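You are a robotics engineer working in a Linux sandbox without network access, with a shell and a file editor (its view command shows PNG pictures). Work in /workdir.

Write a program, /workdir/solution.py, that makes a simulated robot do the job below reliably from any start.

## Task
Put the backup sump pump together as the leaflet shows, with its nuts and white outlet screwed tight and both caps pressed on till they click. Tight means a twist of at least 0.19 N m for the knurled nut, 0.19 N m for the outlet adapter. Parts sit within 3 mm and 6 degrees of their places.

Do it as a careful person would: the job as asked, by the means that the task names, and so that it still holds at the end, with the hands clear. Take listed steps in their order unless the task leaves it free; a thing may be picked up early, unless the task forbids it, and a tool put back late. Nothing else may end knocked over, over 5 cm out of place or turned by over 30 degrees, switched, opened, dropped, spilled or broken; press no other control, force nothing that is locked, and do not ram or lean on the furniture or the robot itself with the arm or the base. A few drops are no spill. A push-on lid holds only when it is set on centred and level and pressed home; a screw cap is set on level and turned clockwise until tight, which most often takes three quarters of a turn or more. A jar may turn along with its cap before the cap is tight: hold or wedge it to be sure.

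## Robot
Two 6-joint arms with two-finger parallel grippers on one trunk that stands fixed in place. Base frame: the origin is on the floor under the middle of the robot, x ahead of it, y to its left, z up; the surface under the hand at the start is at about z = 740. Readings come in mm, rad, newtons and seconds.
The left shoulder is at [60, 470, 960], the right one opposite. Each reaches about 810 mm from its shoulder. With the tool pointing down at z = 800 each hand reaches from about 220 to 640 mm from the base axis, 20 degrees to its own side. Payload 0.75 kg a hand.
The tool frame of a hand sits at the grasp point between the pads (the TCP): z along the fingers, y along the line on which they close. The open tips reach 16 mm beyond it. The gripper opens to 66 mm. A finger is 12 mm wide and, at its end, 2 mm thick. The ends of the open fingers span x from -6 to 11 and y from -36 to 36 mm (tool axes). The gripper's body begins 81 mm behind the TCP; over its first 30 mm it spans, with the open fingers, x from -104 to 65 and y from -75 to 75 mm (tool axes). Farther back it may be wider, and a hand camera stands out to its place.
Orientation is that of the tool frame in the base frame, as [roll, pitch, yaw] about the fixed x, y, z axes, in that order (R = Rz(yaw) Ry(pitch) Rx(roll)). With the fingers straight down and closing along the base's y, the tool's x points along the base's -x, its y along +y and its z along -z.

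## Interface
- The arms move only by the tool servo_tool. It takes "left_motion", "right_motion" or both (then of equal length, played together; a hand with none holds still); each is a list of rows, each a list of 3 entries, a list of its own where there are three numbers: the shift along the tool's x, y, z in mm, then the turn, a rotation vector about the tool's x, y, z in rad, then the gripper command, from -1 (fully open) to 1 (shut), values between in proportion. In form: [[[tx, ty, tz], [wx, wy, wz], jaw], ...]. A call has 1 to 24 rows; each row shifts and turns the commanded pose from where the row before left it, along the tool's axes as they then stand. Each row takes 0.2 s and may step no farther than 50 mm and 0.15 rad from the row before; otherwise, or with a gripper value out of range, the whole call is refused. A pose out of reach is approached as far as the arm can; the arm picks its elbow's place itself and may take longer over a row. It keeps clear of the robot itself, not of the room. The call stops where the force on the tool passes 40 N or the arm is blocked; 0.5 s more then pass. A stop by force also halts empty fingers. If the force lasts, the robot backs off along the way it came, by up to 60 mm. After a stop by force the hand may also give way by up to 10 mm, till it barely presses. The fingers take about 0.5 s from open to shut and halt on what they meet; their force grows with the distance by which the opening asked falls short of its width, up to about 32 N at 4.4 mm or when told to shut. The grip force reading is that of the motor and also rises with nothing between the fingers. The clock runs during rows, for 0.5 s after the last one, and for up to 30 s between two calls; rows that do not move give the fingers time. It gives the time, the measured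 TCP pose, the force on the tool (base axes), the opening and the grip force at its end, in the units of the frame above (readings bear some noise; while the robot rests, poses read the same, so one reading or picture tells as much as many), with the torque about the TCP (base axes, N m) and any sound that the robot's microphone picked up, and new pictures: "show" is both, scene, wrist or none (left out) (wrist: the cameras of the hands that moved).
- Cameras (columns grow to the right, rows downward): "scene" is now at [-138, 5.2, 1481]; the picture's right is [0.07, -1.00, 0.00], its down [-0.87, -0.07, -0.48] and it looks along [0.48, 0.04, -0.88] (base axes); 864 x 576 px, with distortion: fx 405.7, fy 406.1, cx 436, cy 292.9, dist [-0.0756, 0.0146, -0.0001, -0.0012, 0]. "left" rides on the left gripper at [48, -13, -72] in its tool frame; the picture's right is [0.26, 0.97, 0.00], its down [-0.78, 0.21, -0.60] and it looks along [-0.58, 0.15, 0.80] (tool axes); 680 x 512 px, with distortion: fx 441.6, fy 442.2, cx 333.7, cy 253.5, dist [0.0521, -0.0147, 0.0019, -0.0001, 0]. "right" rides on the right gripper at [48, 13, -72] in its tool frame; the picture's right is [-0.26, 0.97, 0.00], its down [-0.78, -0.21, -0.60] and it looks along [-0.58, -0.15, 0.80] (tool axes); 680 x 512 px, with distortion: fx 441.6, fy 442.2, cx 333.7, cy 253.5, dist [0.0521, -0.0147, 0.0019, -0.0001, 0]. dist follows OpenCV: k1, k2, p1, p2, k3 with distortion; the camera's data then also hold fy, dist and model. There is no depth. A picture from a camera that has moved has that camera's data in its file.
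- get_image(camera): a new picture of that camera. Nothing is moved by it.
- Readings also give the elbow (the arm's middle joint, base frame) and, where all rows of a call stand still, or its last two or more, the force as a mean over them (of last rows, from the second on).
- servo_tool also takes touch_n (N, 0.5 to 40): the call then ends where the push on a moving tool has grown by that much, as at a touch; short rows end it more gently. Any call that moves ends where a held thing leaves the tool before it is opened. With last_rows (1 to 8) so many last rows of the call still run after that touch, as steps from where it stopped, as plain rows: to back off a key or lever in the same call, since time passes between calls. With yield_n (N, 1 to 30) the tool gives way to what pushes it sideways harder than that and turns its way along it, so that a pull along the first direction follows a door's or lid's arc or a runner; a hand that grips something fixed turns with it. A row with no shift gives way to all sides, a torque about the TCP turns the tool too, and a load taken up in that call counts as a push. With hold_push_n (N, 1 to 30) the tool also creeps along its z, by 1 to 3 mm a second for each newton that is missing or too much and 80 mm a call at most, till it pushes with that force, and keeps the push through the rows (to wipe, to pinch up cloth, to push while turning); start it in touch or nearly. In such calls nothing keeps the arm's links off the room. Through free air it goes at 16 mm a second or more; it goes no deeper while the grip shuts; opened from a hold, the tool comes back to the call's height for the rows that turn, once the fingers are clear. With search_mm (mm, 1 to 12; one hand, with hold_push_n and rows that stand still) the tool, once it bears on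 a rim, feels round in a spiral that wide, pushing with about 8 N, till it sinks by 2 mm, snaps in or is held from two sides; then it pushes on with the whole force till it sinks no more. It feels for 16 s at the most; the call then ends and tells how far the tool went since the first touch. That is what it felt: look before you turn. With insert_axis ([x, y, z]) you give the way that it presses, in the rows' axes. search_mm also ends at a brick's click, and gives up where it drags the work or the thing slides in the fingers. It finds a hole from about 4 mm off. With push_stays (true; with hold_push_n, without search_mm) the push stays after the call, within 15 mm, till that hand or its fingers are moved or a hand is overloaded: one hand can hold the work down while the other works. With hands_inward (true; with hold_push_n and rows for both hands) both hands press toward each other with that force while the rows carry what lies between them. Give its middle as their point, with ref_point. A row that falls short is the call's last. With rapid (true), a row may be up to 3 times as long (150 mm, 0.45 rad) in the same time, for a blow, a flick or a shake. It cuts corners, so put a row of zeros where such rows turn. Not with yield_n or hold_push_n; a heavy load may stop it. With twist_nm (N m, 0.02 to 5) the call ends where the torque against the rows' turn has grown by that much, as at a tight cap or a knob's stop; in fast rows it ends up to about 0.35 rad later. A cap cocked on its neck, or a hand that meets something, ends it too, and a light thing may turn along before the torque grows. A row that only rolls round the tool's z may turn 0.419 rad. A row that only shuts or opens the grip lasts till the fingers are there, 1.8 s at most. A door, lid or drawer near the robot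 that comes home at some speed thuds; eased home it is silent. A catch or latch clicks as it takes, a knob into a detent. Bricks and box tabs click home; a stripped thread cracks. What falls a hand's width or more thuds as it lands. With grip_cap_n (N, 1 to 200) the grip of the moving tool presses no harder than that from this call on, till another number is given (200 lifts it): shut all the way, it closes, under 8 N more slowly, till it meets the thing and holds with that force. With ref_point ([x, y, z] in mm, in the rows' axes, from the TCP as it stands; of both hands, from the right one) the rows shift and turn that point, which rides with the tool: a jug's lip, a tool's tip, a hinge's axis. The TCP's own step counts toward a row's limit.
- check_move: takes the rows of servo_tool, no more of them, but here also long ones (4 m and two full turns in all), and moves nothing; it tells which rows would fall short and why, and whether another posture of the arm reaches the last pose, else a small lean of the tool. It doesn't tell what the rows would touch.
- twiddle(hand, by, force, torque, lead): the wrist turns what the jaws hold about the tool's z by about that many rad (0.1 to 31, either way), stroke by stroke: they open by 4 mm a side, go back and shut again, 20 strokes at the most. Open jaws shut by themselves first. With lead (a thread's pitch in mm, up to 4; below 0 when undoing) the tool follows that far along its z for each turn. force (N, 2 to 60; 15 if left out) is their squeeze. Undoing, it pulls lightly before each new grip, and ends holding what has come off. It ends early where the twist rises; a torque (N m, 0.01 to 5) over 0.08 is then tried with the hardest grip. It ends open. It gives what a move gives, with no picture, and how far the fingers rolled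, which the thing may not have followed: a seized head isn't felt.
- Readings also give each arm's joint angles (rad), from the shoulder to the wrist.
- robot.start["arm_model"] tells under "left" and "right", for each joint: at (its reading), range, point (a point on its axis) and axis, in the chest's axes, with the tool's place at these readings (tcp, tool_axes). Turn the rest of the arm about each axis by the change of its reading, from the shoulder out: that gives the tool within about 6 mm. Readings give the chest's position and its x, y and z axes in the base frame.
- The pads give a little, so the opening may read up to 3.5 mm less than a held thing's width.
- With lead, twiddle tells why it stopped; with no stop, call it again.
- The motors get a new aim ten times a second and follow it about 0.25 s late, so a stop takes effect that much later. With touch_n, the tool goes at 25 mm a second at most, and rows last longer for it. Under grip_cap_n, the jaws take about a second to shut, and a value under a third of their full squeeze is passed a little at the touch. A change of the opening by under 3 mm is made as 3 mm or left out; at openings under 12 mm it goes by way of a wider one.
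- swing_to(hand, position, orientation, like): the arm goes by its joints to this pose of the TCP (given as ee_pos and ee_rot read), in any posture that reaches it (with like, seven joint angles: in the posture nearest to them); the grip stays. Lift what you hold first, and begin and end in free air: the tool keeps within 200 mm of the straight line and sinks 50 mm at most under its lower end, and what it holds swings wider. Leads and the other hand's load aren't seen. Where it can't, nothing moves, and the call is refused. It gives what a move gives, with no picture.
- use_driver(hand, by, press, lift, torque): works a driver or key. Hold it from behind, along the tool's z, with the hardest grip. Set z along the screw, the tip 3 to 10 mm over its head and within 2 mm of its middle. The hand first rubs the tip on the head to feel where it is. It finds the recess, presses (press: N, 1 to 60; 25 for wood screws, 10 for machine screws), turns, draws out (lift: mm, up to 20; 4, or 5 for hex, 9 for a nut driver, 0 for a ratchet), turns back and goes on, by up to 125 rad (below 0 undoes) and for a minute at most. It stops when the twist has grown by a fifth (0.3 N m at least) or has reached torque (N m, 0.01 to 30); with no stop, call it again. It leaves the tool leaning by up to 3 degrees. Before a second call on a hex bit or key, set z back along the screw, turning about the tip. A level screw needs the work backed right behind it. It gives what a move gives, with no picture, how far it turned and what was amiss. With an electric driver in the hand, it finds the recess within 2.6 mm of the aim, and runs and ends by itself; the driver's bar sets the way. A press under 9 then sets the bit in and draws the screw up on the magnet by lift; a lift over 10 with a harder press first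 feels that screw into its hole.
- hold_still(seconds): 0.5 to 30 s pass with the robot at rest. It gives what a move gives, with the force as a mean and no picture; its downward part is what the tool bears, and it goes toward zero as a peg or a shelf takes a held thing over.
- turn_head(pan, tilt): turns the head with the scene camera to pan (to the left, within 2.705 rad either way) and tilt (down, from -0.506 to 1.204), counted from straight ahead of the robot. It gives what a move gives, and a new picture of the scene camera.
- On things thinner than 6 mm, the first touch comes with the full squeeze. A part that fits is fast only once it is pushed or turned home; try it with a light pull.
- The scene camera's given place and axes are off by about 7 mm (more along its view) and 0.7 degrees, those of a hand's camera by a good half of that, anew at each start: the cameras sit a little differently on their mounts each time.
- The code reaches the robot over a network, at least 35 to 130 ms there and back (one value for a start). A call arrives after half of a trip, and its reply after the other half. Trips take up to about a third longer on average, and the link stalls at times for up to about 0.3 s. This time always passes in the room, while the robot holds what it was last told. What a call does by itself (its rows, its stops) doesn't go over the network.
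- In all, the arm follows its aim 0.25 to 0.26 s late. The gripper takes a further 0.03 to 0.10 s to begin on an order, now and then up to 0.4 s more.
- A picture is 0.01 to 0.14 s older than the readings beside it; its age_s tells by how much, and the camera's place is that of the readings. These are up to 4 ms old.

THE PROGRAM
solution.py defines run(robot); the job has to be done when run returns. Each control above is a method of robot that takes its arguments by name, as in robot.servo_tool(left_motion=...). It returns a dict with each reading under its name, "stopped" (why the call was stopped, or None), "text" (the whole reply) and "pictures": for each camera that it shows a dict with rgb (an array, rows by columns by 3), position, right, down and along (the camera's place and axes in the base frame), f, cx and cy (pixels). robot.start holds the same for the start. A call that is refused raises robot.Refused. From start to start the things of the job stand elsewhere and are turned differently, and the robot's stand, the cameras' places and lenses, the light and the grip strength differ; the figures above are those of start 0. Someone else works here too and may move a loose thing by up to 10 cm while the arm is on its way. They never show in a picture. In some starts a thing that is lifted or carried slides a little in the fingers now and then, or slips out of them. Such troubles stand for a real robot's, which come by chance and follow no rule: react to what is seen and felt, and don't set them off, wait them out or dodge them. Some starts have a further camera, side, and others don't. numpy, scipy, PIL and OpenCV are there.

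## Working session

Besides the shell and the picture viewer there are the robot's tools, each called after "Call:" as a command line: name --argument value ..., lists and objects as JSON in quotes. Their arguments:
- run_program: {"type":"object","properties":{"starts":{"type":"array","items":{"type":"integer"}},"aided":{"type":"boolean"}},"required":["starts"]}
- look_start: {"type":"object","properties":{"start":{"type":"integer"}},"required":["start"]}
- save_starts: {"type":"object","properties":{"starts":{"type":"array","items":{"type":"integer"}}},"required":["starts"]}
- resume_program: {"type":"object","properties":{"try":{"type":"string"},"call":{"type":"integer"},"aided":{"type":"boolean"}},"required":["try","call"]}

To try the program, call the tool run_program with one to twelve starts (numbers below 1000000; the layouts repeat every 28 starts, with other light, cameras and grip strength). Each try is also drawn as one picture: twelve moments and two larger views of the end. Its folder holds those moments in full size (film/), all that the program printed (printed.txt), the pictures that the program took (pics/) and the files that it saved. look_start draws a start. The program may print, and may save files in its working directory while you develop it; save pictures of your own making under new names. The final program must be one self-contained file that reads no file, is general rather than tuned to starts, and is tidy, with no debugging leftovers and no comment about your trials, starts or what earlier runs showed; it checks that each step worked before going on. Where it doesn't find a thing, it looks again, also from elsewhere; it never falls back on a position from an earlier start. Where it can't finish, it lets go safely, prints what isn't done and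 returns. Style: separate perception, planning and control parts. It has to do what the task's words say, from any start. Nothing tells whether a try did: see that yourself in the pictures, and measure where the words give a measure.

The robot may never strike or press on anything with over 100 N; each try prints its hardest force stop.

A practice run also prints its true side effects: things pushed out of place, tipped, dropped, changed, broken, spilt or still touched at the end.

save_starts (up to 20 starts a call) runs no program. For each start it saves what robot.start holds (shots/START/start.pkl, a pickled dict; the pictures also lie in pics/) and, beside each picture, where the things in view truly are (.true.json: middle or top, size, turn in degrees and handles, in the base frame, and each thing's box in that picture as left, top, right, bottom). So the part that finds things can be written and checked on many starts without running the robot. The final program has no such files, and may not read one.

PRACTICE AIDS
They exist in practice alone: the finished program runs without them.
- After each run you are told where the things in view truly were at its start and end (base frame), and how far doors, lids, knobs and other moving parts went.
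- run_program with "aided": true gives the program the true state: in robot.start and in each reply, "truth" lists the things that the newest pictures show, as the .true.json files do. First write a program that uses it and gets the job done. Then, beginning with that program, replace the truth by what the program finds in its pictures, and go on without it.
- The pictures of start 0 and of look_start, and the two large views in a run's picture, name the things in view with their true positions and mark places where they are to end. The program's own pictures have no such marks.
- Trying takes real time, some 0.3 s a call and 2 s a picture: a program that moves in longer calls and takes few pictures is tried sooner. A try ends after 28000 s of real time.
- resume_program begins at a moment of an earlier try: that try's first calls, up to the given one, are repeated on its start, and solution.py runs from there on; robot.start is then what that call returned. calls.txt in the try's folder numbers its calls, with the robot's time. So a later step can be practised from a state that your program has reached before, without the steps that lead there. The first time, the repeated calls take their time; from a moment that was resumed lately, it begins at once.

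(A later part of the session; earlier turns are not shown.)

```bash
cd /workdir/dev; wc -l src/*; cat src/00_head* src/10_geometry* src/20_parts*
```

```text
   13 src/00_head.py
  143 src/10_geometry.py
  144 src/20_parts.py
  309 src/30_vision.py
  266 src/40_world.py
  185 src/45_bench.py
  277 src/50_plan.py
  126 src/60_control.py
  219 src/70_skills.py
 1682 total
"""Assemble the backup sump pump with two soft arms and their hand cameras.

The file has five parts: geometry, the parts of the pump, perception, planning and control.
Lengths are in mm and angles in rad; a pose is a 4 x 4 matrix.
"""
import itertools
from dataclasses import dataclass

import cv2
import numpy as np
from scipy import ndimage
from scipy.optimize import least_squares
from scipy.spatial.transform import Rotation


# ======================================================================================
# Geometry
# ======================================================================================

X, Y, Z = range(3)
TABLE = 740.0
SIDE = {'left': 1.0, 'right': -1.0}
OTHER = {'left': 'right', 'right': 'left'}
SHOULDER = {hand: np.array([60.0, 470.0 * side, 960.0]) for hand, side in SIDE.items()}
JOINT_AXES = (Z, Y, Y, Z, Y, Z)
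JOINT_ORIGINS = ((0, 0, 0), (0, 0, 0), (60, 0, 300), (0, 0, 200), (0, 0, 100), (0, 0, 105))
UPPER_ARM, FOREARM, HAND_LENGTH = np.hypot(60, 300), 300.0, 200.0
ELBOW_STRAIGHT = np.arctan2(60, 300)
LINK_MASSES = ((1, 0.8, (20, 0, 200)), (2, 0.4, (0, 0, 100)), (3, 0.45, (0, 0, 60)), (5, 0.9, (0, 0, 0)))
FINGERTIP = 16.0
OPEN = 66.0


def turn(axis, angle):
    angle = np.asarray(angle, float)
    pose = np.tile(np.eye(4), angle.shape + (1, 1))
    i, j = (axis + 1) % 3, (axis + 2) % 3
    pose[..., i, i] = pose[..., j, j] = np.cos(angle)
    pose[..., j, i] = np.sin(angle)
    pose[..., i, j] = -np.sin(angle)
    return pose


def shift(offset):
    offset = np.asarray(offset, float)
    pose = np.tile(np.eye(4), offset.shape[:-1] + (1, 1))
    pose[..., :3, 3] = offset
    return pose


def lift(height):
    return shift(np.multiply.outer(height, (0, 0, 1)))


def inverse(pose):
    return np.linalg.inv(pose)


def carry(pose, points):
    """Points of a frame, in the frame that holds the pose."""
    return points @ np.swapaxes(pose[..., :3, :3], -1, -2) + pose[..., None, :3, 3]


def spot(pose, point):
    return pose[..., :3, :3] @ np.asarray(point, float) + pose[..., :3, 3]


def from_twist(twist):
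    pose = shift(twist[:3])
    pose[:3, :3] = Rotation.from_rotvec(twist[3:]).as_matrix()
    return pose


def to_twist(pose):
    return np.r_[pose[:3, 3], Rotation.from_matrix(pose[:3, :3]).as_rotvec()]


def adjoint(pose):
    """Matrix that takes a twist from a frame into the frame that holds its pose."""
    result = np.kron(np.eye(2), pose[:3, :3])
    result[:3, 3:] = np.cross(pose[:3, 3], pose[:3, :3], axis=0)
    return result


def norm(vectors):
    return np.linalg.norm(vectors, axis=-1)


def unit(vectors):
    return vectors / np.maximum(norm(vectors), 1e-9)[..., None]


def wrap(angle):
    return (angle + np.pi) % (2 * np.pi) - np.pi


def bearing(vector):
    return np.arctan2(vector[..., 1], vector[..., 0])


def heading(angle):
    return np.stack([np.cos(angle), np.sin(angle), 0 * angle], -1)


def tilt_of(pose):
    return np.arccos(np.clip(pose[..., 2, 2], -1, 1))


def pointing(yaw, lean):
    """Tool turned fingers down, closing level, with the fingers leaning towards the bearing yaw."""
    return turn(Z, yaw) @ turn(Y, np.pi - np.asarray(lean))


def link_frames(joints):
    """Frames of the six joints and of the tool, seen from the shoulder."""
    frames, pose = [], np.eye(4)
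    for i, (axis, origin) in enumerate(zip(JOINT_AXES, JOINT_ORIGINS)):
        pose = pose @ shift(origin) @ turn(axis, joints[..., i])
        frames.append(pose)
    return frames + [pose @ lift(HAND_LENGTH - JOINT_ORIGINS[5][2])]


def joints_for(pose):
    """Joint angles, elbow up, for tool poses seen from the shoulder; the elbow is straight if out of reach."""
    wrist = spot(pose, (0, 0, -HAND_LENGTH))
    cosine = (norm(wrist) ** 2 - UPPER_ARM ** 2 - FOREARM ** 2) / (2 * UPPER_ARM * FOREARM)
    bend = np.arccos(np.clip(cosine, -1, 1))
    waist, elbow = bearing(wrist), bend + ELBOW_STRAIGHT
    shoulder = (np.arctan2(norm(wrist[..., :2]), wrist[..., 2]) - ELBOW_STRAIGHT
                - np.arctan2(FOREARM * np.sin(bend), UPPER_ARM + FOREARM * np.cos(bend)))
    rest = turn(Y, -shoulder - elbow) @ turn(Z, -waist) @ pose
    return np.stack([waist, shoulder, elbow, bearing(rest[..., :3, 2]), tilt_of(rest),
                     np.arctan2(rest[..., 2, 1], -rest[..., 2, 0])], -1)


def gravity_torques(joints):
    """Torque in N m that the weight of the arm puts on each joint."""
    frames = link_frames(joints)
    torques = np.zeros(np.shape(joints))
    for link, mass, centre in LINK_MASSES:
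        for i in range(link + 1):
            lever, axis = spot(frames[link], centre) - frames[i][..., :3, 3], frames[i][..., :3, JOINT_AXES[i]]
            torques[..., i] += (axis[..., 1] * lever[..., 0] - axis[..., 0] * lever[..., 1]) * mass * 9.81e-3
    return torques


def finger_corners(length):
    """Corners (x, distance outside the opening) of a finger's section at a length from its tip."""
    back, front = -1.8 - 0.354 * length, 8 + 0.204 * length
    inner, outer = 0.097 * length, 2.3 + 0.424 * length
    return np.array([(back, inner), (front, inner), (front, outer), (back, outer)])


def finger_point(side, corner, length, width):
    x, outside = finger_corners(length)[corner]
    return np.array([x, side * (width / 2 + outside), FINGERTIP - length])


# ======================================================================================
# The parts of the pump
# ======================================================================================

MATERIALS = ('table', 'wood', 'mirror', 'dark', 'steel', 'brass', 'white', 'grey', 'green', 'yellow', 'red', 'orange',
             'blue')


class Shape:
    """A rigid thing made of upright bodies of revolution and of boxes.

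    A body is (x, y, profile). Its profile names materials and lists (radius, height) corners, from the
    bottom round the outside to the top. A box is (low corner, high corner, yaw, material). The solids are
    upright tubes (x, y, inner radius, outer radius, bottom, top) that stand in for it in collision checks.
    """

    def __init__(self, *bodies, boxes=(), solids=None):
        faces, rims = [], []
        for x, y, profile in bodies:
            corners, material = [], 0
            for entry in profile:
                if isinstance(entry, str):
                    material = MATERIALS.index(entry)
                else:
                    corners.append((*entry, material))
            faces += [(x, y, *a[:2], *b) for a, b in zip(corners, corners[1:])]
            normals = [unit(np.array([b[1] - a[1], a[0] - b[0]])) for a, b in zip(corners, corners[1:])]
            for corner, below, above in zip(corners, normals[:1] + normals, normals + normals[-1:]):
                if corner[0] > 0 and (below @ above < 0.99 or below is above):
                    rims.append((x, y, *corner[:2], *unit(below + above)))
        self.faces, self.rims = np.array(faces, float).reshape(-1, 7), np.array(rims, float).reshape(-1, 6)
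        self.boxes = [(np.array(low, float), np.array(high, float), turn(Z, yaw)[:3, :3]) for low, high, yaw, _ in boxes]
        self.materials = np.array([face[6] for face in faces] + [MATERIALS.index(box[3]) for box in boxes])
        self.hull = self.outline(np.array([0.0, 0.0, 1e4]), 8.0)[0]
        self.height, self.radius = self.hull[:, 2].max(), norm(self.hull[:, :2]).max()
        self.solids = np.array(solids or [(0, 0, 0, self.radius, 0, self.height)], float)
        self.round = len(bodies) == 1 and not boxes

    def cast(self, origin, rays):
        """Distance along each ray to the shape (infinite for a miss) and the face that it meets."""
        x, y, r0, z0, r1, z1, _ = self.faces.T
        ox, oy, (dx, dy, dz) = origin[0] - x, origin[1] - y, rays.T[:, :, None]
        flat = z0 == z1
        with np.errstate(all='ignore'):
            slope = np.where(flat, 0, (r1 - r0) / (z1 - z0))
            radius = r0 + slope * (origin[2] - z0)
            a, b = dx * dx + dy * dy - (slope * dz) ** 2, ox * dx + oy * dy - radius * slope * dz
            root = np.sqrt(b * b - a * (ox * ox + oy * oy - radius * radius))
            depth = np.full(a.shape, np.inf)
            for t in ((-b - root) / a, (-b + root) / a):
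                z = origin[2] + t * dz
                depth = np.where(~flat & (t > 0) & ((z - z0) * (z - z1) <= 0) & (t < depth), t, depth)
            t = (z0 - origin[2]) / dz
            radius = np.hypot(ox + t * dx, oy + t * dy)
            depth = np.where(flat & (t > 0) & ((radius - r0) * (radius - r1) <= 0), t, depth)
            for low, high, axes in self.boxes:
                a, b = (low - origin @ axes) / (rays @ axes), (high - origin @ axes) / (rays @ axes)
                near, far = np.minimum(a, b).max(1), np.maximum(a, b).min(1)
                depth = np.c_[depth, np.where((near < far) & (near > 0), near, np.inf)]
        return depth.min(1), depth.argmin(1)

    def outline(self, eye, step):
        """Points, tangents and outward normals of all lines that may show as edges from the eye."""
        lines = []

        def add(points, tangents, normals):
            lines.append(np.hstack(np.broadcast_arrays(points, tangents, normals)))

        def add_straight(start, end, normal):
            count = max(1, int(norm(end - start) / step))
            add(start + np.outer((np.arange(count) + 0.5) / count, end - start), unit(end - start), normal)

        up = np.array([0, 0, 1.0])
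        for x, y, radius, z, outward, upward in self.rims:
            count = int(np.clip(2 * np.pi * radius / step, 8, 120))
            radial = heading((np.arange(count) + 0.5) * 2 * np.pi / count)
            add((x, y, z) + radius * radial, np.cross(up, radial), outward * radial + upward * up)
        for x, y, r0, z0, r1, z1, _ in self.faces:
            outward, upward = unit(np.array([z1 - z0, r0 - r1]))
            sight = eye - (x, y, z0)
            if outward > 0.2 and z1 - z0 > 0.7 * step:
                cosine = (r0 - upward * sight[2] / outward) / max(norm(sight[:2]), 1e-6)
                for radial in heading(bearing(sight) + np.arccos(cosine) * np.array([-1, 1])) if abs(cosine) < 1 else ():
                    add_straight((x, y, z0) + r0 * radial, (x, y, z1) + r1 * radial, outward * radial + upward * up)
        for low, high, axes in self.boxes:
            for a, b in itertools.combinations(np.array(list(itertools.product((0, 1), repeat=3))), 2):
                if np.abs(a - b).sum() == 1:
                    add_straight(axes @ np.where(a, high, low), axes @ np.where(b, high, low), axes @ unit(a + b - 1.0))
        return np.hsplit(np.vstack(lines), 3)


def lathe(*profile, solids=None):
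    return Shape((0, 0, profile), solids=solids)


STUD_ANGLES = np.radians([90, 210, 330])
STUDS = 64 * heading(STUD_ANGLES)[:, :2]
OUTLET, SOCKET = (118.0, 0.0), (-116.0, 0.0)
PINS = ((-8.0, 0.0), (8.0, 0.0))
PLAIN = ('shaft', 'rack')
IN_RACK = {'shaft': (60.0, 0.0, 4.0), 'rod': (-60.0, 0.0, 4.0)}

SHAPES = {
    'housing': Shape(
        (0, 0, ['dark', (0, 0), (73, 0), (76, 3), (76, 43), (74, 46), (44, 46), (44, 50), (41, 50), (41, 22),
                (4.5, 22), (4.5, 2)]),
        (*OUTLET, ['dark', (0, 0), (25, 0), (25, 50), (19.6, 50), 'brass', (19.6, 60), (17.8, 62), (14.7, 62),
                   (14.7, 42), 'dark', (9, 42), (9, 10)]),
        (*SOCKET, ['dark', (0, 0), (15, 0), (15, 30), (6.5, 30), (4.7, 28.5), (4.7, 5)]),
        *[(x, y, ['dark', (2.8, 46), (2.8, 70), 'steel', (2.8, 83), (2, 84), (0, 84)]) for x, y in STUDS],
        boxes=[((70, -15, 0), (98, 15, 30), 0, 'dark'), ((-105, -9, 0), (-70, 9, 17), 0, 'dark')],
        solids=[(0, 0, 0, 76, 0, 22), (0, 0, 41, 76, 0, 46), (0, 0, 41, 44, 0, 50), (85, 0, 0, 17, 0, 30),
                (*OUTLET, 0, 25, 0, 42), (*OUTLET, 14.7, 25, 0, 50), (*OUTLET, 14.7, 19.6, 0, 62),
                (*SOCKET, 0, 15, 0, 30), (-82, 0, 0, 10, 0, 17), (-95, 0, 0, 10, 0, 17),
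                *[(x, y, 0, 3, 0, 84) for x, y in STUDS]]),
    'shaft': lathe('mirror', (0, 0), (2.7, 0), (4, 1.5), (4, 74.5), 'steel', (2.7, 76), (0, 76)),
    'impeller': lathe('yellow', (4.3, 0), (38, 0), (38, 3), (12, 3), (12, 18), 'mirror', (12, 34), 'dark', (12, 49.5),
                      (10, 52), (4.3, 52), (4.3, 0), solids=[(0, 0, 0, 38, 0, 14), (0, 0, 0, 12, 0, 52)]),
    'ring': lathe('red', (45.7, 0), (53, 0), (53, 6), (45.7, 6), (45.7, 0), solids=[(0, 0, 45.7, 53, 0, 6)]),
    'motor': Shape(
        (0, 0, ['green', (0, 0), (55, 0), (55, 5.5), (28, 5.5), (28, 60), (26, 62), (20, 62), 'dark', (20, 67), (0, 67)]),
        *[(x, y, ['green', (3.3, 0), (10, 0), (10, 20), (3.3, 20), 'dark', (3.3, 0)]) for x, y in STUDS],
        *[(x, y, ['brass', (2.9, 67), (2.9, 73), (0, 73)]) for x, y in PINS],
        solids=[(0, 0, 0, 55, 0, 12), (0, 0, 0, 28, 0, 62), (0, 0, 0, 20, 0, 67), (0, 0, 0, 11, 0, 73),
                *[(x, y, 0, 10, 0, 20) for x, y in STUDS]]),
    'nut': lathe('mirror', (3, 0), (8, 0), (8, 3.9), (12, 3.9), (12, 16.6), 'steel', (3, 16.6), 'dark', (3, 0)),
    'poppet': lathe('blue', (0, 0), (6.3, 0), (6.3, 8), (13.4, 8), (13.4, 12), (5.9, 12), (5.9, 37), (5, 38), (0, 38),
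                    solids=[(0, 0, 0, 13.4, 0, 12), (0, 0, 0, 5.9, 0, 38)]),
    'adapter': lathe('white', (20, 0), (25.8, 0), (25.8, 24), (21.5, 24), (21.5, 47), (18, 47), (17, 45.5), (17, 25),
                     (10.7, 25), 'dark', (10.7, 12), solids=[(0, 0, 0, 25.8, 0, 24), (0, 0, 0, 21.5, 0, 47)]),
    'riser': lathe('grey', (13, 0), (15.5, 0), (16.7, 1.2), (16.7, 78.8), (15.5, 80), (13, 80), (13, 0)),
    'rod': lathe('brass', (0, 0), (2.7, 0), (4, 1.5), (4, 18), (6.2, 18), (6.2, 21), (4, 21), (4, 133.5), (2.7, 135),
                 (0, 135), solids=[(0, 0, 0, 4, 0, 135), (0, 0, 0, 6.2, 18, 21)]),
    'bumper': lathe('dark', (4.3, 0), (11, 0), (11, 14), (4.3, 14), (4.3, 0)),
    'float': lathe('orange', (5.5, 0), (19, 0), (24, 5), (24, 45), (19, 50), (5.5, 50), (5.5, 0)),
    'cap': lathe('dark', (0, 0), (24.7, 0), (24.7, 17), (20, 20), (0, 20)),
    'stop': lathe('red', (0, 0), (10.4, 0), (10.4, 15.5), (8, 19), (0, 19)),
    'rack': Shape(
        (0, 0, ['dark', (7, 22.05), (0, 22.05)]),
        boxes=[((-85, -20, 21.5), (85, 20, 22), 0, 'wood'), ((-85, -20, 0), (85, 20, 21.5), 0, 'table')],
        solids=[(x, 0, 0, 23, 0, 22) for x in np.linspace(-70, 70, 7)]),
}
```

```bash
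cd /workdir/dev; cat src/30_vision* src/40_world*
```

```text
# ======================================================================================
# Perception: single pictures
# ======================================================================================

# Brightness, red over green and blue over green, as logarithms.
TONE_AXES = np.array([[1 / 3, 1 / 3, 1 / 3], [1, -1, 0], [0, -1, 1]], np.float32)
TONE_WEIGHTS = np.array([0.6, 1.3, 1.3])
# Each material's tone against that of the bench top, and its spread.
TONES, TONE_SPREADS = np.array([
    [(-0.10, 0.00, 0.00), (0.22, 0.025, 0.03)],
    [(0.28, 0.00, 0.01), (0.12, 0.025, 0.03)],
    [(-0.30, 0.00, 0.02), (0.30, 0.04, 0.06)],
    [(-0.93, -0.08, 0.16), (0.38, 0.06, 0.08)],
    [(0.12, -0.10, 0.19), (0.36, 0.05, 0.07)],
    [(-0.50, 0.15, -0.50), (0.48, 0.10, 0.24)],
    [(0.05, -0.08, 0.15), (0.28, 0.035, 0.055)],
    [(-0.10, -0.09, 0.17), (0.24, 0.04, 0.06)],
    [(-0.58, -0.47, 0.13), (0.40, 0.14, 0.07)],
    [(-0.40, 0.24, -0.87), (0.36, 0.09, 0.34)],
    [(-0.52, 0.70, 0.00), (0.32, 0.18, 0.12)],
    [(-0.35, 0.50, -0.40), (0.30, 0.13, 0.18)],
    [(-0.48, -0.50, 0.66), (0.28, 0.14, 0.12)],
], np.float32).transpose(1, 0, 2)
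SHINY = [MATERIALS.index(name) for name in ('mirror', 'steel', 'brass', 'grey')]
MIRROR = MATERIALS.index('mirror')
TONE_LOW, TONE_STEP, TONE_COUNT = np.float32([-2.0, -1.0, -1.8]), np.float32([0.1, 0.02, 0.025]), (32, 116, 120)


def likeness_tables():
    """For each material and each tone, how much that tone speaks for the material, from 0 to 1."""
    tones = TONE_LOW + TONE_STEP * np.indices(TONE_COUNT, np.float32).reshape(3, -1).T
    densities = np.array([(1 + (((tones - tone) / spread) ** 2).sum(1) / 8) ** -5.5 / spread.prod()
                          for tone, spread in zip(TONES, TONE_SPREADS)])
    densities[MIRROR] = 0
    return densities / (0.9 * densities + 0.1 * densities.max(0) + 0.5 * densities[0] * (densities != densities[0]) + 4)


LIKENESS = likeness_tables()


class Picture:
    """One undistorted picture of a hand camera. Poses and points given to it are in the camera's frame."""

    def __init__(self, data):
        self.lens = np.array([[data['f'], 0, data['cx']], [0, data.get('fy', data['f']), data['cy']], [0, 0, 1.0]])
        distortion = np.array(data.get('dist', np.zeros(5)), float)
        self.rgb = cv2.undistort(np.ascontiguousarray(data['rgb']), self.lens, distortion)
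        self.smooth = cv2.GaussianBlur(self.rgb.astype(np.float32), (0, 0), 0.7)
        self.tone = np.log(cv2.GaussianBlur(self.smooth, (0, 0), 0.8) + 12) @ TONE_AXES.T
        self.size = np.array(self.rgb.shape[1::-1])
        inside = cv2.undistort(np.full(self.rgb.shape[:2], 255, np.uint8), self.lens, distortion)
        self.free = cv2.erode(inside, np.ones((5, 5)), borderValue=0) > 250
        self.bench = np.zeros(3, np.float32)
        self.maps = {}
        self.data = data  # dev

    def project(self, points):
        pixels = points @ self.lens.T
        return pixels[..., :2] / np.maximum(pixels[..., 2:], 1e-3)

    def rays(self, pixels):
        return unit(np.c_[pixels, np.ones(len(pixels))] @ np.linalg.inv(self.lens).T)

    def grid(self, step, low=(0, 0), high=None):
        high = self.size if high is None else high
        return np.stack(np.meshgrid(np.arange(low[0], high[0], step), np.arange(low[1], high[1], step)), -1)

    def at(self, layer, pixels):
        index = np.clip(np.rint(pixels), 0, self.size - 1).astype(int)
        return layer[index[..., 1], index[..., 0]]

    def mark(self, layer, points, margin):
        """Set a layer to 1 within the outline of the points and a margin round it."""
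        if points[:, 2].mean() > 10:
            outline = cv2.convexHull(np.clip(self.project(points), -9000, 9000).astype(np.int32))
            cv2.fillConvexPoly(layer, outline, 1)
            cv2.polylines(layer, [outline], True, 1, 2 * margin)

    def hide_fingers(self, mount, width):
        hidden = np.zeros(self.free.shape, np.uint8)
        for side in (-1, 1):
            finger = [finger_point(side, corner, length, width) for corner in range(4) for length in (0, 80)]
            root = [(x, side * (width / 2 + y), z) for y in (8, 34)
                    for x, z in ((15, -32), (26, -44), (30, -56), (30, -70), (-10, -70), (-10, -32))]
            for points in (finger, root):
                self.mark(hidden, carry(inverse(mount), np.array(points, float)), 4)
        self.free &= hidden == 0

    def likeness(self, material):
        """Map from 0 to 1 of how much each pixel looks like the material."""
        if 'index' not in self.maps:
            index = np.rint((self.tone - self.bench - TONE_LOW) / TONE_STEP).astype(np.int32)
            self.maps['index'] = np.ravel_multi_index(np.moveaxis(index, -1, 0), TONE_COUNT, mode='clip')
        if material not in self.maps:
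            self.maps[material] = LIKENESS[material][self.maps['index']]
        return self.maps[material]

    def find_edges(self, pixels, normals, behind, ahead, reach):
        """Offset along each normal to the likeliest edge between two materials, and its strength (0 for none)."""
        line = pixels[:, None] + normals[:, None] * np.arange(-reach - 2, reach + 3)[:, None]
        along = normals[:, None, ::-1] * (1, -1)
        colour = sum(cv2.remap(self.smooth, (line + along * k).astype(np.float32), None, cv2.INTER_LINEAR,
                               borderMode=cv2.BORDER_REPLICATE) for k in (-1.5, 0, 1.5)) / 3
        step = colour[:, 2:] - colour[:, :-2]
        change = (step / ((colour[:, 2:] + colour[:, :-2]) / 2 + 12)) @ TONE_AXES.T * TONE_WEIGHTS
        expected = np.einsum('nsk,nk->ns', change, unit((TONES[ahead] - TONES[behind]) * TONE_WEIGHTS))
        shading, shiny = np.abs(change[..., 0]), np.isin(behind, SHINY) | np.isin(ahead, SHINY)
        expected = np.where(shiny[:, None], np.maximum(expected, 0.6 * shading), expected)
        contrast = np.where((behind == ahead)[:, None], shading, expected)[:, 1:-1].clip(0)
        size = norm(step)
        peak = (size[:, 1:-1] >= size[:, :-2]) & (size[:, 1:-1] > size[:, 2:]) & self.at(self.free, line[:, 2:-2])
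        strength = peak * contrast / (contrast + 0.12)
        offsets = np.arange(-reach, reach + 1)
        best, rows = (strength * np.exp(-(offsets / reach) ** 2)).argmax(1), np.arange(len(pixels))
        before, top, after = (size[rows, best + k] for k in range(3))
        fine = np.clip(0.5 * (before - after) / np.minimum(before - 2 * top + after, -1e-6), -0.5, 0.5)
        return offsets[best] + fine, strength[rows, best] * (strength[rows, best] > 0.13)


def nominal_mount(hand):
    axes = turn(Z, np.radians(-14.8) * SIDE[hand]) @ turn(Y, np.radians(-36.6)) @ turn(Z, np.pi / 2)
    return shift((48, -13 * SIDE[hand], -72)) @ axes


def fit_mount(hand, pictures):
    """The camera's true pose on the tool, from the edges of the open fingers."""
    points, directions, insides = [], [], []
    for side in (-1, 1):
        for start, end, count in (((0, 0), (1, 0), 5), ((2, 0), (2, 45), 16), ((0, 0), (0, 45), 16)):
            a, b = finger_point(side, *start, OPEN), finger_point(side, *end, OPEN)
            points += list(a + np.outer((np.arange(count) + 0.7) / (count + 0.4), b - a))
            directions += [b - a] * count
            insides += [(0, side * (OPEN / 2 + 6), -12)] * count
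    points, directions, insides = np.array(points), np.array(directions), np.array(insides)
    dark, table = np.full(len(points), MATERIALS.index('dark')), np.zeros(len(points), int)

    def mount(error):
        return shift(error[:3]) @ nominal_mount(hand) @ from_twist(np.r_[0, 0, 0, error[3:]])

    def seen(error, what):
        return pictures[0].project(carry(inverse(mount(error)), what))

    error = np.zeros(6)
    for reach in (40, 30, 20, 12, 8, 5, 4):
        pixels = seen(error, points)
        normals = unit(seen(error, points + 0.01 * directions) - pixels)[:, ::-1] * (-1, 1)
        normals *= np.sign(((pixels - seen(error, insides)) * normals).sum(1))[:, None]
        offsets, strengths = np.array([p.find_edges(pixels, normals, dark, table, reach) for p in pictures]).swapaxes(0, 1)
        weights = strengths * (strengths > 0.55) * pictures[0].at(pictures[0].free, pixels) / max(0.5, reach / 8)

        def misfit(trial):
            moved = ((seen(trial, points) - pixels) * normals).sum(1)
            return np.r_[((moved - offsets) * weights).ravel(), trial / (4, 3, 5, 0.006, 0.006, 0.006)]
        error = least_squares(misfit, error, loss='soft_l1', x_scale='jac').x
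    return mount(error)


def cast_scene(scene, rays):
    """Depth, index in the scene (-1 for none), face and material that each ray meets first."""
    depth = np.full(len(rays), np.inf)
    owner, face, material = np.full(len(rays), -1), np.zeros(len(rays), int), np.zeros(len(rays), int)
    for index, (shape, pose) in enumerate(scene):
        middle = spot(pose, (0, 0, shape.height / 2))
        near = np.flatnonzero(middle @ middle - (rays @ middle) ** 2 < shape.radius ** 2 + shape.height ** 2 / 4 + 4)
        if len(near):
            distance, hit = shape.cast(inverse(pose)[:3, 3], rays[near] @ pose[:3, :3])
            first = distance < depth[near]
            near, hit = near[first], hit[first]
            depth[near], owner[near], face[near], material[near] = distance[first], index, hit, shape.materials[hit]
    return depth, owner, face, material


def visible_edges(picture, shape, pose, others):
    """Edge points of a shape that the picture should show: points, pixels, normals and the materials on both sides."""
    eye = inverse(pose)[:3, 3]
    scene = [(shape, pose)] + others
    points, tangents, outward = shape.outline(eye, 5 * norm(eye - (0, 0, shape.height / 2)) / picture.lens[0, 0])
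    placed = carry(pose, points + 0.08 * outward)
    shown = np.flatnonzero((placed[:, 2] > 20) & picture.at(picture.free, picture.project(placed)))
    shown = shown[cast_scene(scene, unit(placed[shown]))[0] > norm(placed[shown])]
    points, pixels = points[shown], picture.project(carry(pose, points[shown]))
    normals = unit(picture.project(carry(pose, points + 0.1 * tangents[shown])) - pixels)[:, ::-1] * (-1, 1)
    beside = np.vstack([pixels + normals * offset for offset in (-0.6, 0.6, -2.2, 2.2)])
    _, owner, face, material = (layer.reshape(4, -1) for layer in cast_scene(scene, picture.rays(beside)))
    face = face + 1000 * owner
    clean = (face[0] != face[1]) & (material[:2] == material[2:]).all(0)
    clean &= (material[0] != material[1]) | (face[:2] == face[2:]).all(0)
    return points[clean], pixels[clean], normals[clean], material[0, clean], material[1, clean]


def pixel_motion(picture, pose, points, directions):
    """How far each point's pixel moves along a direction for each component of a twist in the shape's frame."""
    placed = carry(pose, points)
    gradient = directions * np.diag(picture.lens)[:2] / placed[:, 2:]
    gradient = np.c_[gradient, -(gradient * placed[:, :2]).sum(1) / placed[:, 2]] @ pose[:3, :3]
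    return np.c_[gradient, np.cross(points, gradient)]


@dataclass
class Cover:
    """How well colours agree with a shape's silhouette."""
    score: float = 0.0
    offset: np.ndarray = None
    area: float = 0.0
    share: float = 0.0
    on_bench: float = 0.0


def match_colours(picture, shape, pose, others, reach=0.0):
    """Slide a shape's silhouette by up to reach pixels to where its colours are inside it and not round it."""
    hull = carry(pose, shape.hull)
    if hull[:, 2].max() < 20:
        return Cover()
    corners = picture.project(hull[hull[:, 2] > 10])
    pad = 4 + 0.08 * min(np.ptp(corners, axis=0).max(), 400)
    low, high = np.maximum(corners.min(0) - pad, -reach - 30), np.minimum(corners.max(0) + pad, picture.size + reach + 30)
    if (high - low < 4).any():
        return Cover()
    step = max(1.2, np.sqrt((high - low).prod() / 2500))
    grid = picture.grid(step, low, high)
    pixels = grid.reshape(-1, 2)
    _, owner, _, material = cast_scene([(shape, pose)] + others, picture.rays(pixels))
    own = owner == 0
    spread = [ndimage.binary_dilation(own.reshape(grid.shape[:2]), iterations=k).ravel() for k in (1, 2 + int(3 / step))]
    band = spread[1] & ~spread[0] & (owner < 0)
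    own &= material != MIRROR
    if own.sum() < 8:
        return Cover()
    inside, outside = (np.flatnonzero(mask)[::1 + mask.sum() // 300] for mask in (own, band))
    stride = max(1.0, reach / 10)
    offsets = picture.grid(stride, (-reach, -reach), (reach + 0.5, reach + 0.5)).reshape(-1, 2)

    def mean_likeness(points, materials):
        moved = pixels[points] + offsets[:, None]
        free, value = picture.at(picture.free, moved), np.zeros(moved.shape[:2])
        for kind in np.unique(materials):
            value[:, materials == kind] = picture.at(picture.likeness(kind), moved[:, materials == kind])
        return (value * free).sum(1) / (free.sum(1) + 1e-6), free.sum(1) / max(len(points), 1)

    filled, share = mean_likeness(inside, material[inside])
    spilt, _ = mean_likeness(outside, np.full(len(outside), np.bincount(material[own]).argmax()))
    score = filled * (1 - 0.8 * spilt)
    best = (score * np.minimum(1, share / max(0.5 * share.max(), 1e-6)) - 0.05 * norm(offsets) / (reach + 1)).argmax()
    on_bench = mean_likeness(outside, np.zeros(len(outside), int))[0][best]
    return Cover(score[best], offsets[best], share[best] * own.sum() * step ** 2, share[best], on_bench)


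def match_edges(picture, shape, pose, others, reach=0.0):
    """Slide a shape's edges by up to reach pixels to where the brightness changes most across them."""
    points, pixels, normals, _, _ = visible_edges(picture, shape, pose, others)
    if len(points) < 8:
        return Cover()
    offsets = picture.grid(1.5, (-reach, -reach), (reach + 0.5, reach + 0.5)).reshape(-1, 2)
    moved = pixels + offsets[:, None]
    change = np.abs(picture.at(picture.tone[..., 0], moved + 1.5 * normals) - picture.at(picture.tone[..., 0], moved - 1.5 * normals))
    score = (picture.at(picture.free, moved) * change / (change + 0.06)).mean(1)
    best = (score - 0.1 * (norm(offsets) / (reach + 1)) ** 2).argmax()
    share = picture.at(picture.free, picture.project(carry(pose, shape.hull)) + offsets[best]).mean()
    return Cover(score[best], offsets[best], 20.0 * len(points), share, 1.0)


@dataclass
class Fit:
    """A shape's pose fitted to edges. The information and the pull are the edges' own, without the prior."""
    pose: np.ndarray
    information: np.ndarray
    pull: np.ndarray
    quality: float
    count: int
    surprise: float


def fit_edges(picture, shape, pose, prior, others, start=np.zeros(6), reach=6):
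    """Fit a shape to a picture's edges, given the covariance of its pose; None if too little of it shows."""
    twist, stiffness = start.copy(), np.linalg.inv(prior)
    for reach in [r for r in (20, 13, 8, 5) if r <= reach] + [4, 3, 2]:
        fitted = pose @ from_twist(twist)
        points, pixels, normals, behind, ahead = visible_edges(picture, shape, fitted, others)
        if len(points) < 8:
            return None
        offsets, strengths = picture.find_edges(pixels, normals, behind, ahead, reach)
        motion = pixel_motion(picture, fitted, points, normals)
        blur = np.hypot(0.35, 0.2 * picture.lens[0, 0] / carry(fitted, points)[:, 2])
        faint = np.isin(behind, (0, MIRROR)) & np.isin(ahead, (0, MIRROR))
        step = np.zeros(6)
        for width in (reach, reach / 2, reach / 3, reach / 4):
            misfit = offsets - motion @ step
            weights = np.where(faint, 0.4, 1) * strengths / (1 + (misfit / np.maximum(width, 1.5 * blur)) ** 2) ** 2
            weights = weights / blur ** 2 / max(1.0, weights.sum() / 14)
            information = motion.T @ (motion * weights[:, None])
            step = np.linalg.solve(information + stiffness, motion.T @ (weights * offsets) - stiffness @ twist)
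        twist = twist + step
    misfit = offsets - motion @ step
    importance = np.where(faint | (behind == ahead), 0.3, 1.0)
    quality = importance @ ((strengths > 0) & (np.abs(misfit) < 0.6 + 1.5 * blur)) / importance.sum()
    return Fit(pose @ from_twist(twist), information, motion.T @ (weights * misfit), quality, len(points),
               twist @ stiffness @ twist)


def twist_for_offset(picture, shape, pose, prior, offset):
    """The likeliest twist that moves a shape's middle by an offset in pixels, and that middle's uncertainty."""
    hull = carry(pose, shape.hull)
    shown = (hull[:, 2] > 20) & picture.at(picture.free, picture.project(hull))
    middle = np.tile((shape.hull[shown] if shown.any() else shape.hull).mean(0), (2, 1))
    motion = pixel_motion(picture, pose, middle, np.eye(2))
    spread = motion @ prior @ motion.T
    return prior @ motion.T @ np.linalg.solve(spread + np.eye(2), offset), np.sqrt(np.linalg.eigvalsh(spread)[-1])


# ======================================================================================
# Perception: one estimate of the arms' errors and of where all things are
# ======================================================================================

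class ArmModel:
    """How an arm's true pose differs from its readings."""
    OFFSETS, SAG, BASE, WOBBLE, MOUNT = (slice(6 * i, 6 * i + 6) for i in range(5))
    SPREADS = np.r_[np.radians([1.5, 1.5, 2, 3, 2.5, 2]), np.radians([0, 0.08, 0.12, 0.5, 0.5, 0]),
                    [3.0] * 3, [0.008] * 3, [0.8] * 3, [0.004] * 3, [0.25] * 3, [0.002] * 3]

    def __init__(self, hand, slot):
        self.hand, self.slot = hand, slot
        self.errors = np.zeros(len(self.SPREADS))
        self.mount = nominal_mount(hand)
        self.joints, self.width = None, OPEN
        self.bench_tone, self.window = None, None

    def base(self):
        return shift(SHOULDER[self.hand]) @ from_twist(self.errors[self.BASE])

    def bend(self, joints):
        return self.errors[self.OFFSETS] + self.errors[self.SAG] * gravity_torques(joints)

    def frames(self, joints):
        frames = [self.base() @ frame for frame in link_frames(joints + self.bend(joints))]
        return frames[:6] + [frames[6] @ from_twist(self.errors[self.WOBBLE])]

    def tool(self, joints=None):
        return self.frames(self.joints if joints is None else joints)[6]

    def camera_on_tool(self):
        return self.mount @ from_twist(self.errors[self.MOUNT])

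    def camera(self):
        return self.tool() @ self.camera_on_tool()

    def readings_for(self, tool):
        """Joint readings at which the tool truly has this pose, and how far the elbow is then bent."""
        true = joints_for(inverse(self.base()) @ tool @ inverse(from_twist(self.errors[self.WOBBLE])))
        joints = true - self.bend(true - self.errors[self.OFFSETS])
        return joints, np.minimum(true[..., 2], joints[..., 2]) - ELBOW_STRAIGHT

    def locate(self, size):
        """The tool's pose, and its twist in the base frame for each of the estimate's errors."""
        frames = self.frames(self.joints)
        axes = np.array([adjoint(frame)[:, 3 + axis] for frame, axis in zip(frames, JOINT_AXES)]).T
        jacobian = np.zeros((6, size))
        jacobian[:, self.slot] = np.hstack([axes, axes * gravity_torques(self.joints), adjoint(self.base()),
                                            adjoint(frames[6]), np.zeros((6, 6))])
        return frames[6], jacobian

    def correct(self, change):
        self.errors += change[self.slot]


class Thing:
    """A part or a piece of furniture. Its pose is given in the frame of what carries it, if anything does."""

    def __init__(self, name, slot):
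        self.name, self.shape, self.slot = name, SHAPES[name], slot
        self.carrier, self.local = None, None
        self.misses = 0

    @property
    def known(self):
        return self.local is not None and (self.carrier is None or self.in_hand or self.carrier.known)

    @property
    def pose(self):
        if self.carrier is None:
            return self.local
        return (self.carrier.tool() if self.in_hand else self.carrier.pose) @ self.local

    @property
    def in_hand(self):
        return isinstance(self.carrier, ArmModel)

    @property
    def place(self):
        return self.pose[:3, 3]

    def locate(self, size):
        base, jacobian = self.carrier.locate(size) if self.carrier else (np.eye(4), np.zeros((6, size)))
        jacobian[:, self.slot] += adjoint(base @ self.local)
        return base @ self.local, jacobian

    def correct(self, change):
        if self.local is not None:
            self.local = self.local @ from_twist(change[self.slot])


def spread_of(across, up, tilt, yaw):
    """Covariance of a pose whose errors are given along and about the level and the upright axes."""
    return np.diag(np.square([across, across, up, tilt, tilt, yaw]))


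def turned(covariance, pose):
    """A covariance given in the axes that hold a pose, in the pose's own axes."""
    axes = np.kron(np.eye(2), pose[:3, :3])
    return axes.T @ covariance @ axes


class World:
    """A Kalman filter over the arms' errors and the things' poses, fed by the edges in the pictures."""

    def __init__(self, names):
        count = len(ArmModel.SPREADS)
        self.arms = {hand: ArmModel(hand, slice(i * count, (i + 1) * count)) for i, hand in enumerate(SIDE)}
        self.things = [Thing(name, slice(2 * count + 6 * i, 2 * count + 6 * i + 6)) for i, name in enumerate(names)]
        self.covariance = np.diag(np.r_[ArmModel.SPREADS, ArmModel.SPREADS, np.ones(6 * len(names))] ** 2)
        self.size = len(self.covariance)

    def __getitem__(self, name):
        return next(thing for thing in self.things if thing.name == name)

    def known(self, but=()):
        return [thing for thing in self.things if thing.known and thing not in but]

    def put(self, thing, pose, covariance, carrier=None):
        """Start a thing's estimate anew at a pose in the base frame, with a covariance in the base frame's axes."""
        base = np.eye(4) if carrier is None else carrier.locate(self.size)[0]
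        thing.carrier, thing.local, thing.misses = carrier, inverse(base) @ pose, 0
        self.covariance[thing.slot], self.covariance[:, thing.slot] = 0, 0
        self.loosen(thing, covariance)

    def loosen(self, thing, covariance):
        self.covariance[thing.slot, thing.slot] += turned(covariance, thing.pose)

    def spin(self, thing, rotation):
        """Take a thing as turned in its own frame."""
        axes = np.eye(self.size)
        axes[thing.slot, thing.slot] = adjoint(inverse(rotation))
        thing.local, self.covariance = thing.local @ rotation, axes @ self.covariance @ axes.T

    def lose(self, thing):
        thing.carrier = thing.local = None

    def moved(self, hand, joints, width):
        """Take new readings. The part of the error that no model explains changes with the distance gone."""
        arm = self.arms[hand]
        gone = 0 if arm.joints is None else norm((joints - arm.joints) * (1, 1, 1, 0.7, 0.7, 0.4))
        arm.joints, arm.width = joints, width
        if gone > 0.003:
            keep = 0.96 * np.exp(-gone / 0.7)
            index = np.arange(self.size)[arm.slot][arm.WOBBLE]
            arm.errors[arm.WOBBLE] *= keep
            self.covariance[index] *= keep
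            self.covariance[:, index] *= keep
            self.covariance[index, index] += (1 - keep ** 2) * arm.SPREADS[arm.WOBBLE] ** 2

    def seen_from(self, hand, thing):
        """A thing's pose in a camera's frame, and that pose's twist for each of the estimate's errors."""
        arm = self.arms[hand]
        tool, motion = arm.locate(self.size)
        camera = tool @ arm.camera_on_tool()
        motion[:, arm.slot][:, arm.MOUNT] = adjoint(camera)
        pose, jacobian = thing.locate(self.size)
        return inverse(camera) @ pose, adjoint(inverse(pose)) @ (jacobian - motion)

    def scene(self, hand, but=()):
        to_camera = inverse(self.arms[hand].camera())
        return [(thing.shape, to_camera @ thing.pose) for thing in self.known(but)]

    def absorb(self, hand, thing, fit):
        total = np.zeros(self.size)
        for _ in range(3):
            pose, jacobian = self.seen_from(hand, thing)
            link = self.covariance @ jacobian.T
            gain = link @ np.linalg.inv(np.eye(6) + fit.information @ jacobian @ link)
            change = gain @ (fit.information @ (to_twist(inverse(pose) @ fit.pose) + jacobian @ total) + fit.pull) - total
            total += change
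            for member in [*self.arms.values(), *self.things]:
                member.correct(change)
        self.covariance -= gain @ fit.information @ link.T
        self.covariance = (self.covariance + self.covariance.T) / 2

    def develop(self, hand, picture):
        """Mask the fingers in a picture and take the bench top's colour from it."""
        arm = self.arms[hand]
        picture.hide_fingers(arm.camera_on_tool(), arm.width)
        pixels = picture.grid(8).reshape(-1, 2)
        rays, tone = picture.rays(pixels), picture.at(picture.tone, pixels)
        x, y, _ = self.on_plane(hand, rays, TABLE).T
        bare = picture.at(picture.free, pixels) & (cast_scene(self.scene(hand), rays)[1] < 0)
        bare &= (x > 240) & (x < 850) & (y > -460) & (y < 680) & (tone[:, 1] - tone[:, 2] > 0.15) & (tone[:, 0] > 3.9)
        if arm.bench_tone is not None:
            bare &= norm((tone - arm.bench_tone)[:, 1:]) < 0.12
        if bare.mean() > 0.04:
            tone = tone[bare][::3]
            support = (norm((tone[:, None] - tone[::4]) * (0.2, 1, 1)) < 0.05).sum(1)
            arm.bench_tone = np.median(tone[norm((tone - tone[support.argmax()]) * (0.2, 1, 1)) < 0.07], 0)
        picture.bench = np.median(tone, 0) if arm.bench_tone is None else arm.bench_tone
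        return picture

    def on_plane(self, hand, rays, height):
        camera = self.arms[hand].camera()
        rays = rays @ camera[:3, :3].T
        return camera[:3, 3] + rays * (height - camera[2, 3]) / np.minimum(rays[:, 2:], -1e-3)

    def shown_area(self, hand, picture, thing):
        """Roughly how many pixels of a thing the picture should show."""
        hull = carry(inverse(self.arms[hand].camera()) @ thing.pose, thing.shape.hull)
        pixels = picture.project(hull)
        shown = (hull[:, 2] > 20) & picture.at(picture.free, pixels)
        return cv2.contourArea(cv2.convexHull(pixels[shown].astype(np.float32))) * shown.mean() if shown.any() else 0.0

    def measure(self, hand, picture, thing, reach=None):
        """Fit a thing to a picture, searching as far as it may be off; None if too little of it shows."""
        pose, jacobian = self.seen_from(hand, thing)
        prior = jacobian @ self.covariance @ jacobian.T + spread_of(0.05, 0.05, 1e-3, 1e-3)
        others, match = self.scene(hand, [thing]), match_edges if thing.name in PLAIN else match_colours
        doubt = reach / 3.5 if reach else twist_for_offset(picture, thing.shape, pose, prior, np.zeros(2))[1]
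        cover = match(picture, thing.shape, pose, others, min(3.5 * doubt, 90) if doubt > 1.5 else 0)
        if cover.area < max(60, doubt ** 2):
            return None
        start = twist_for_offset(picture, thing.shape, pose, prior, cover.offset)[0]
        fit = fit_edges(picture, thing.shape, pose, prior, others, start, 3 + 1.5 * doubt)
        return fit and (fit, match(picture, thing.shape, fit.pose, others))

    def track(self, hand, picture, thing):
        """Refine the estimate by a thing in a picture. True if it is there, False if not, None if it can't be told."""
        measured = self.measure(hand, picture, thing)
        if measured is None:
            return None
        fit, cover = measured
        note('       ', thing.name, 'q%.2f c%.2f s%.0f n%d sh%.2f' % (fit.quality, cover.score, fit.surprise, fit.count, cover.share))
        if fit.quality < 0.52 or fit.quality + 0.5 * min(cover.score, 0.7) < 0.87 or fit.surprise > 30:
            return False if cover.share > 0.6 and fit.count > 15 else None
        self.absorb(hand, thing, fit)
        return True

    def state(self):
        return (self.covariance.copy(), [arm.errors.copy() for arm in self.arms.values()],
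                [thing.local for thing in self.things])

    def restore(self, state):
        self.covariance = state[0].copy()
        for arm, errors in zip(self.arms.values(), state[1]):
            arm.errors = errors.copy()
        for thing, local in zip(self.things, state[2]):
            thing.local = local

    def observe(self, hand, picture, wanted=None, most=7):
        """Refine the estimate by the wanted things and the largest others in a picture. Returns those that were seen.

        If many then disagree, the thing that was fitted first may have misled, and is tried last instead.
        """
        areas = {thing: self.shown_area(hand, picture, thing) * (0.1 if thing.name in PLAIN else 1) for thing in self.known()}
        order = sorted((thing for thing in areas if areas[thing] > 5), key=areas.get, reverse=True)
        order = [thing for rank, thing in enumerate(order) if wanted is None or rank < most or thing in wanted]
        before, tries = self.state(), []
        for _ in range(3):
            self.restore(before)
            verdicts = {thing: self.track(hand, picture, thing) for thing in order}
            seen, missed = ([thing for thing in order if verdicts[thing] is value] for value in (True, False))
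            tries.append((len(seen) - len(missed), self.state(), seen, missed))
            if not seen or len(missed) < max(2, len(seen) / 2):
                break
            order.append(order.pop(order.index(seen[0])))
        _, state, seen, missed = max(tries, key=lambda attempt: attempt[0])
        self.restore(state)
        for thing in seen + missed:
            thing.misses = thing.misses + 1 if thing in missed else 0
        return seen
```

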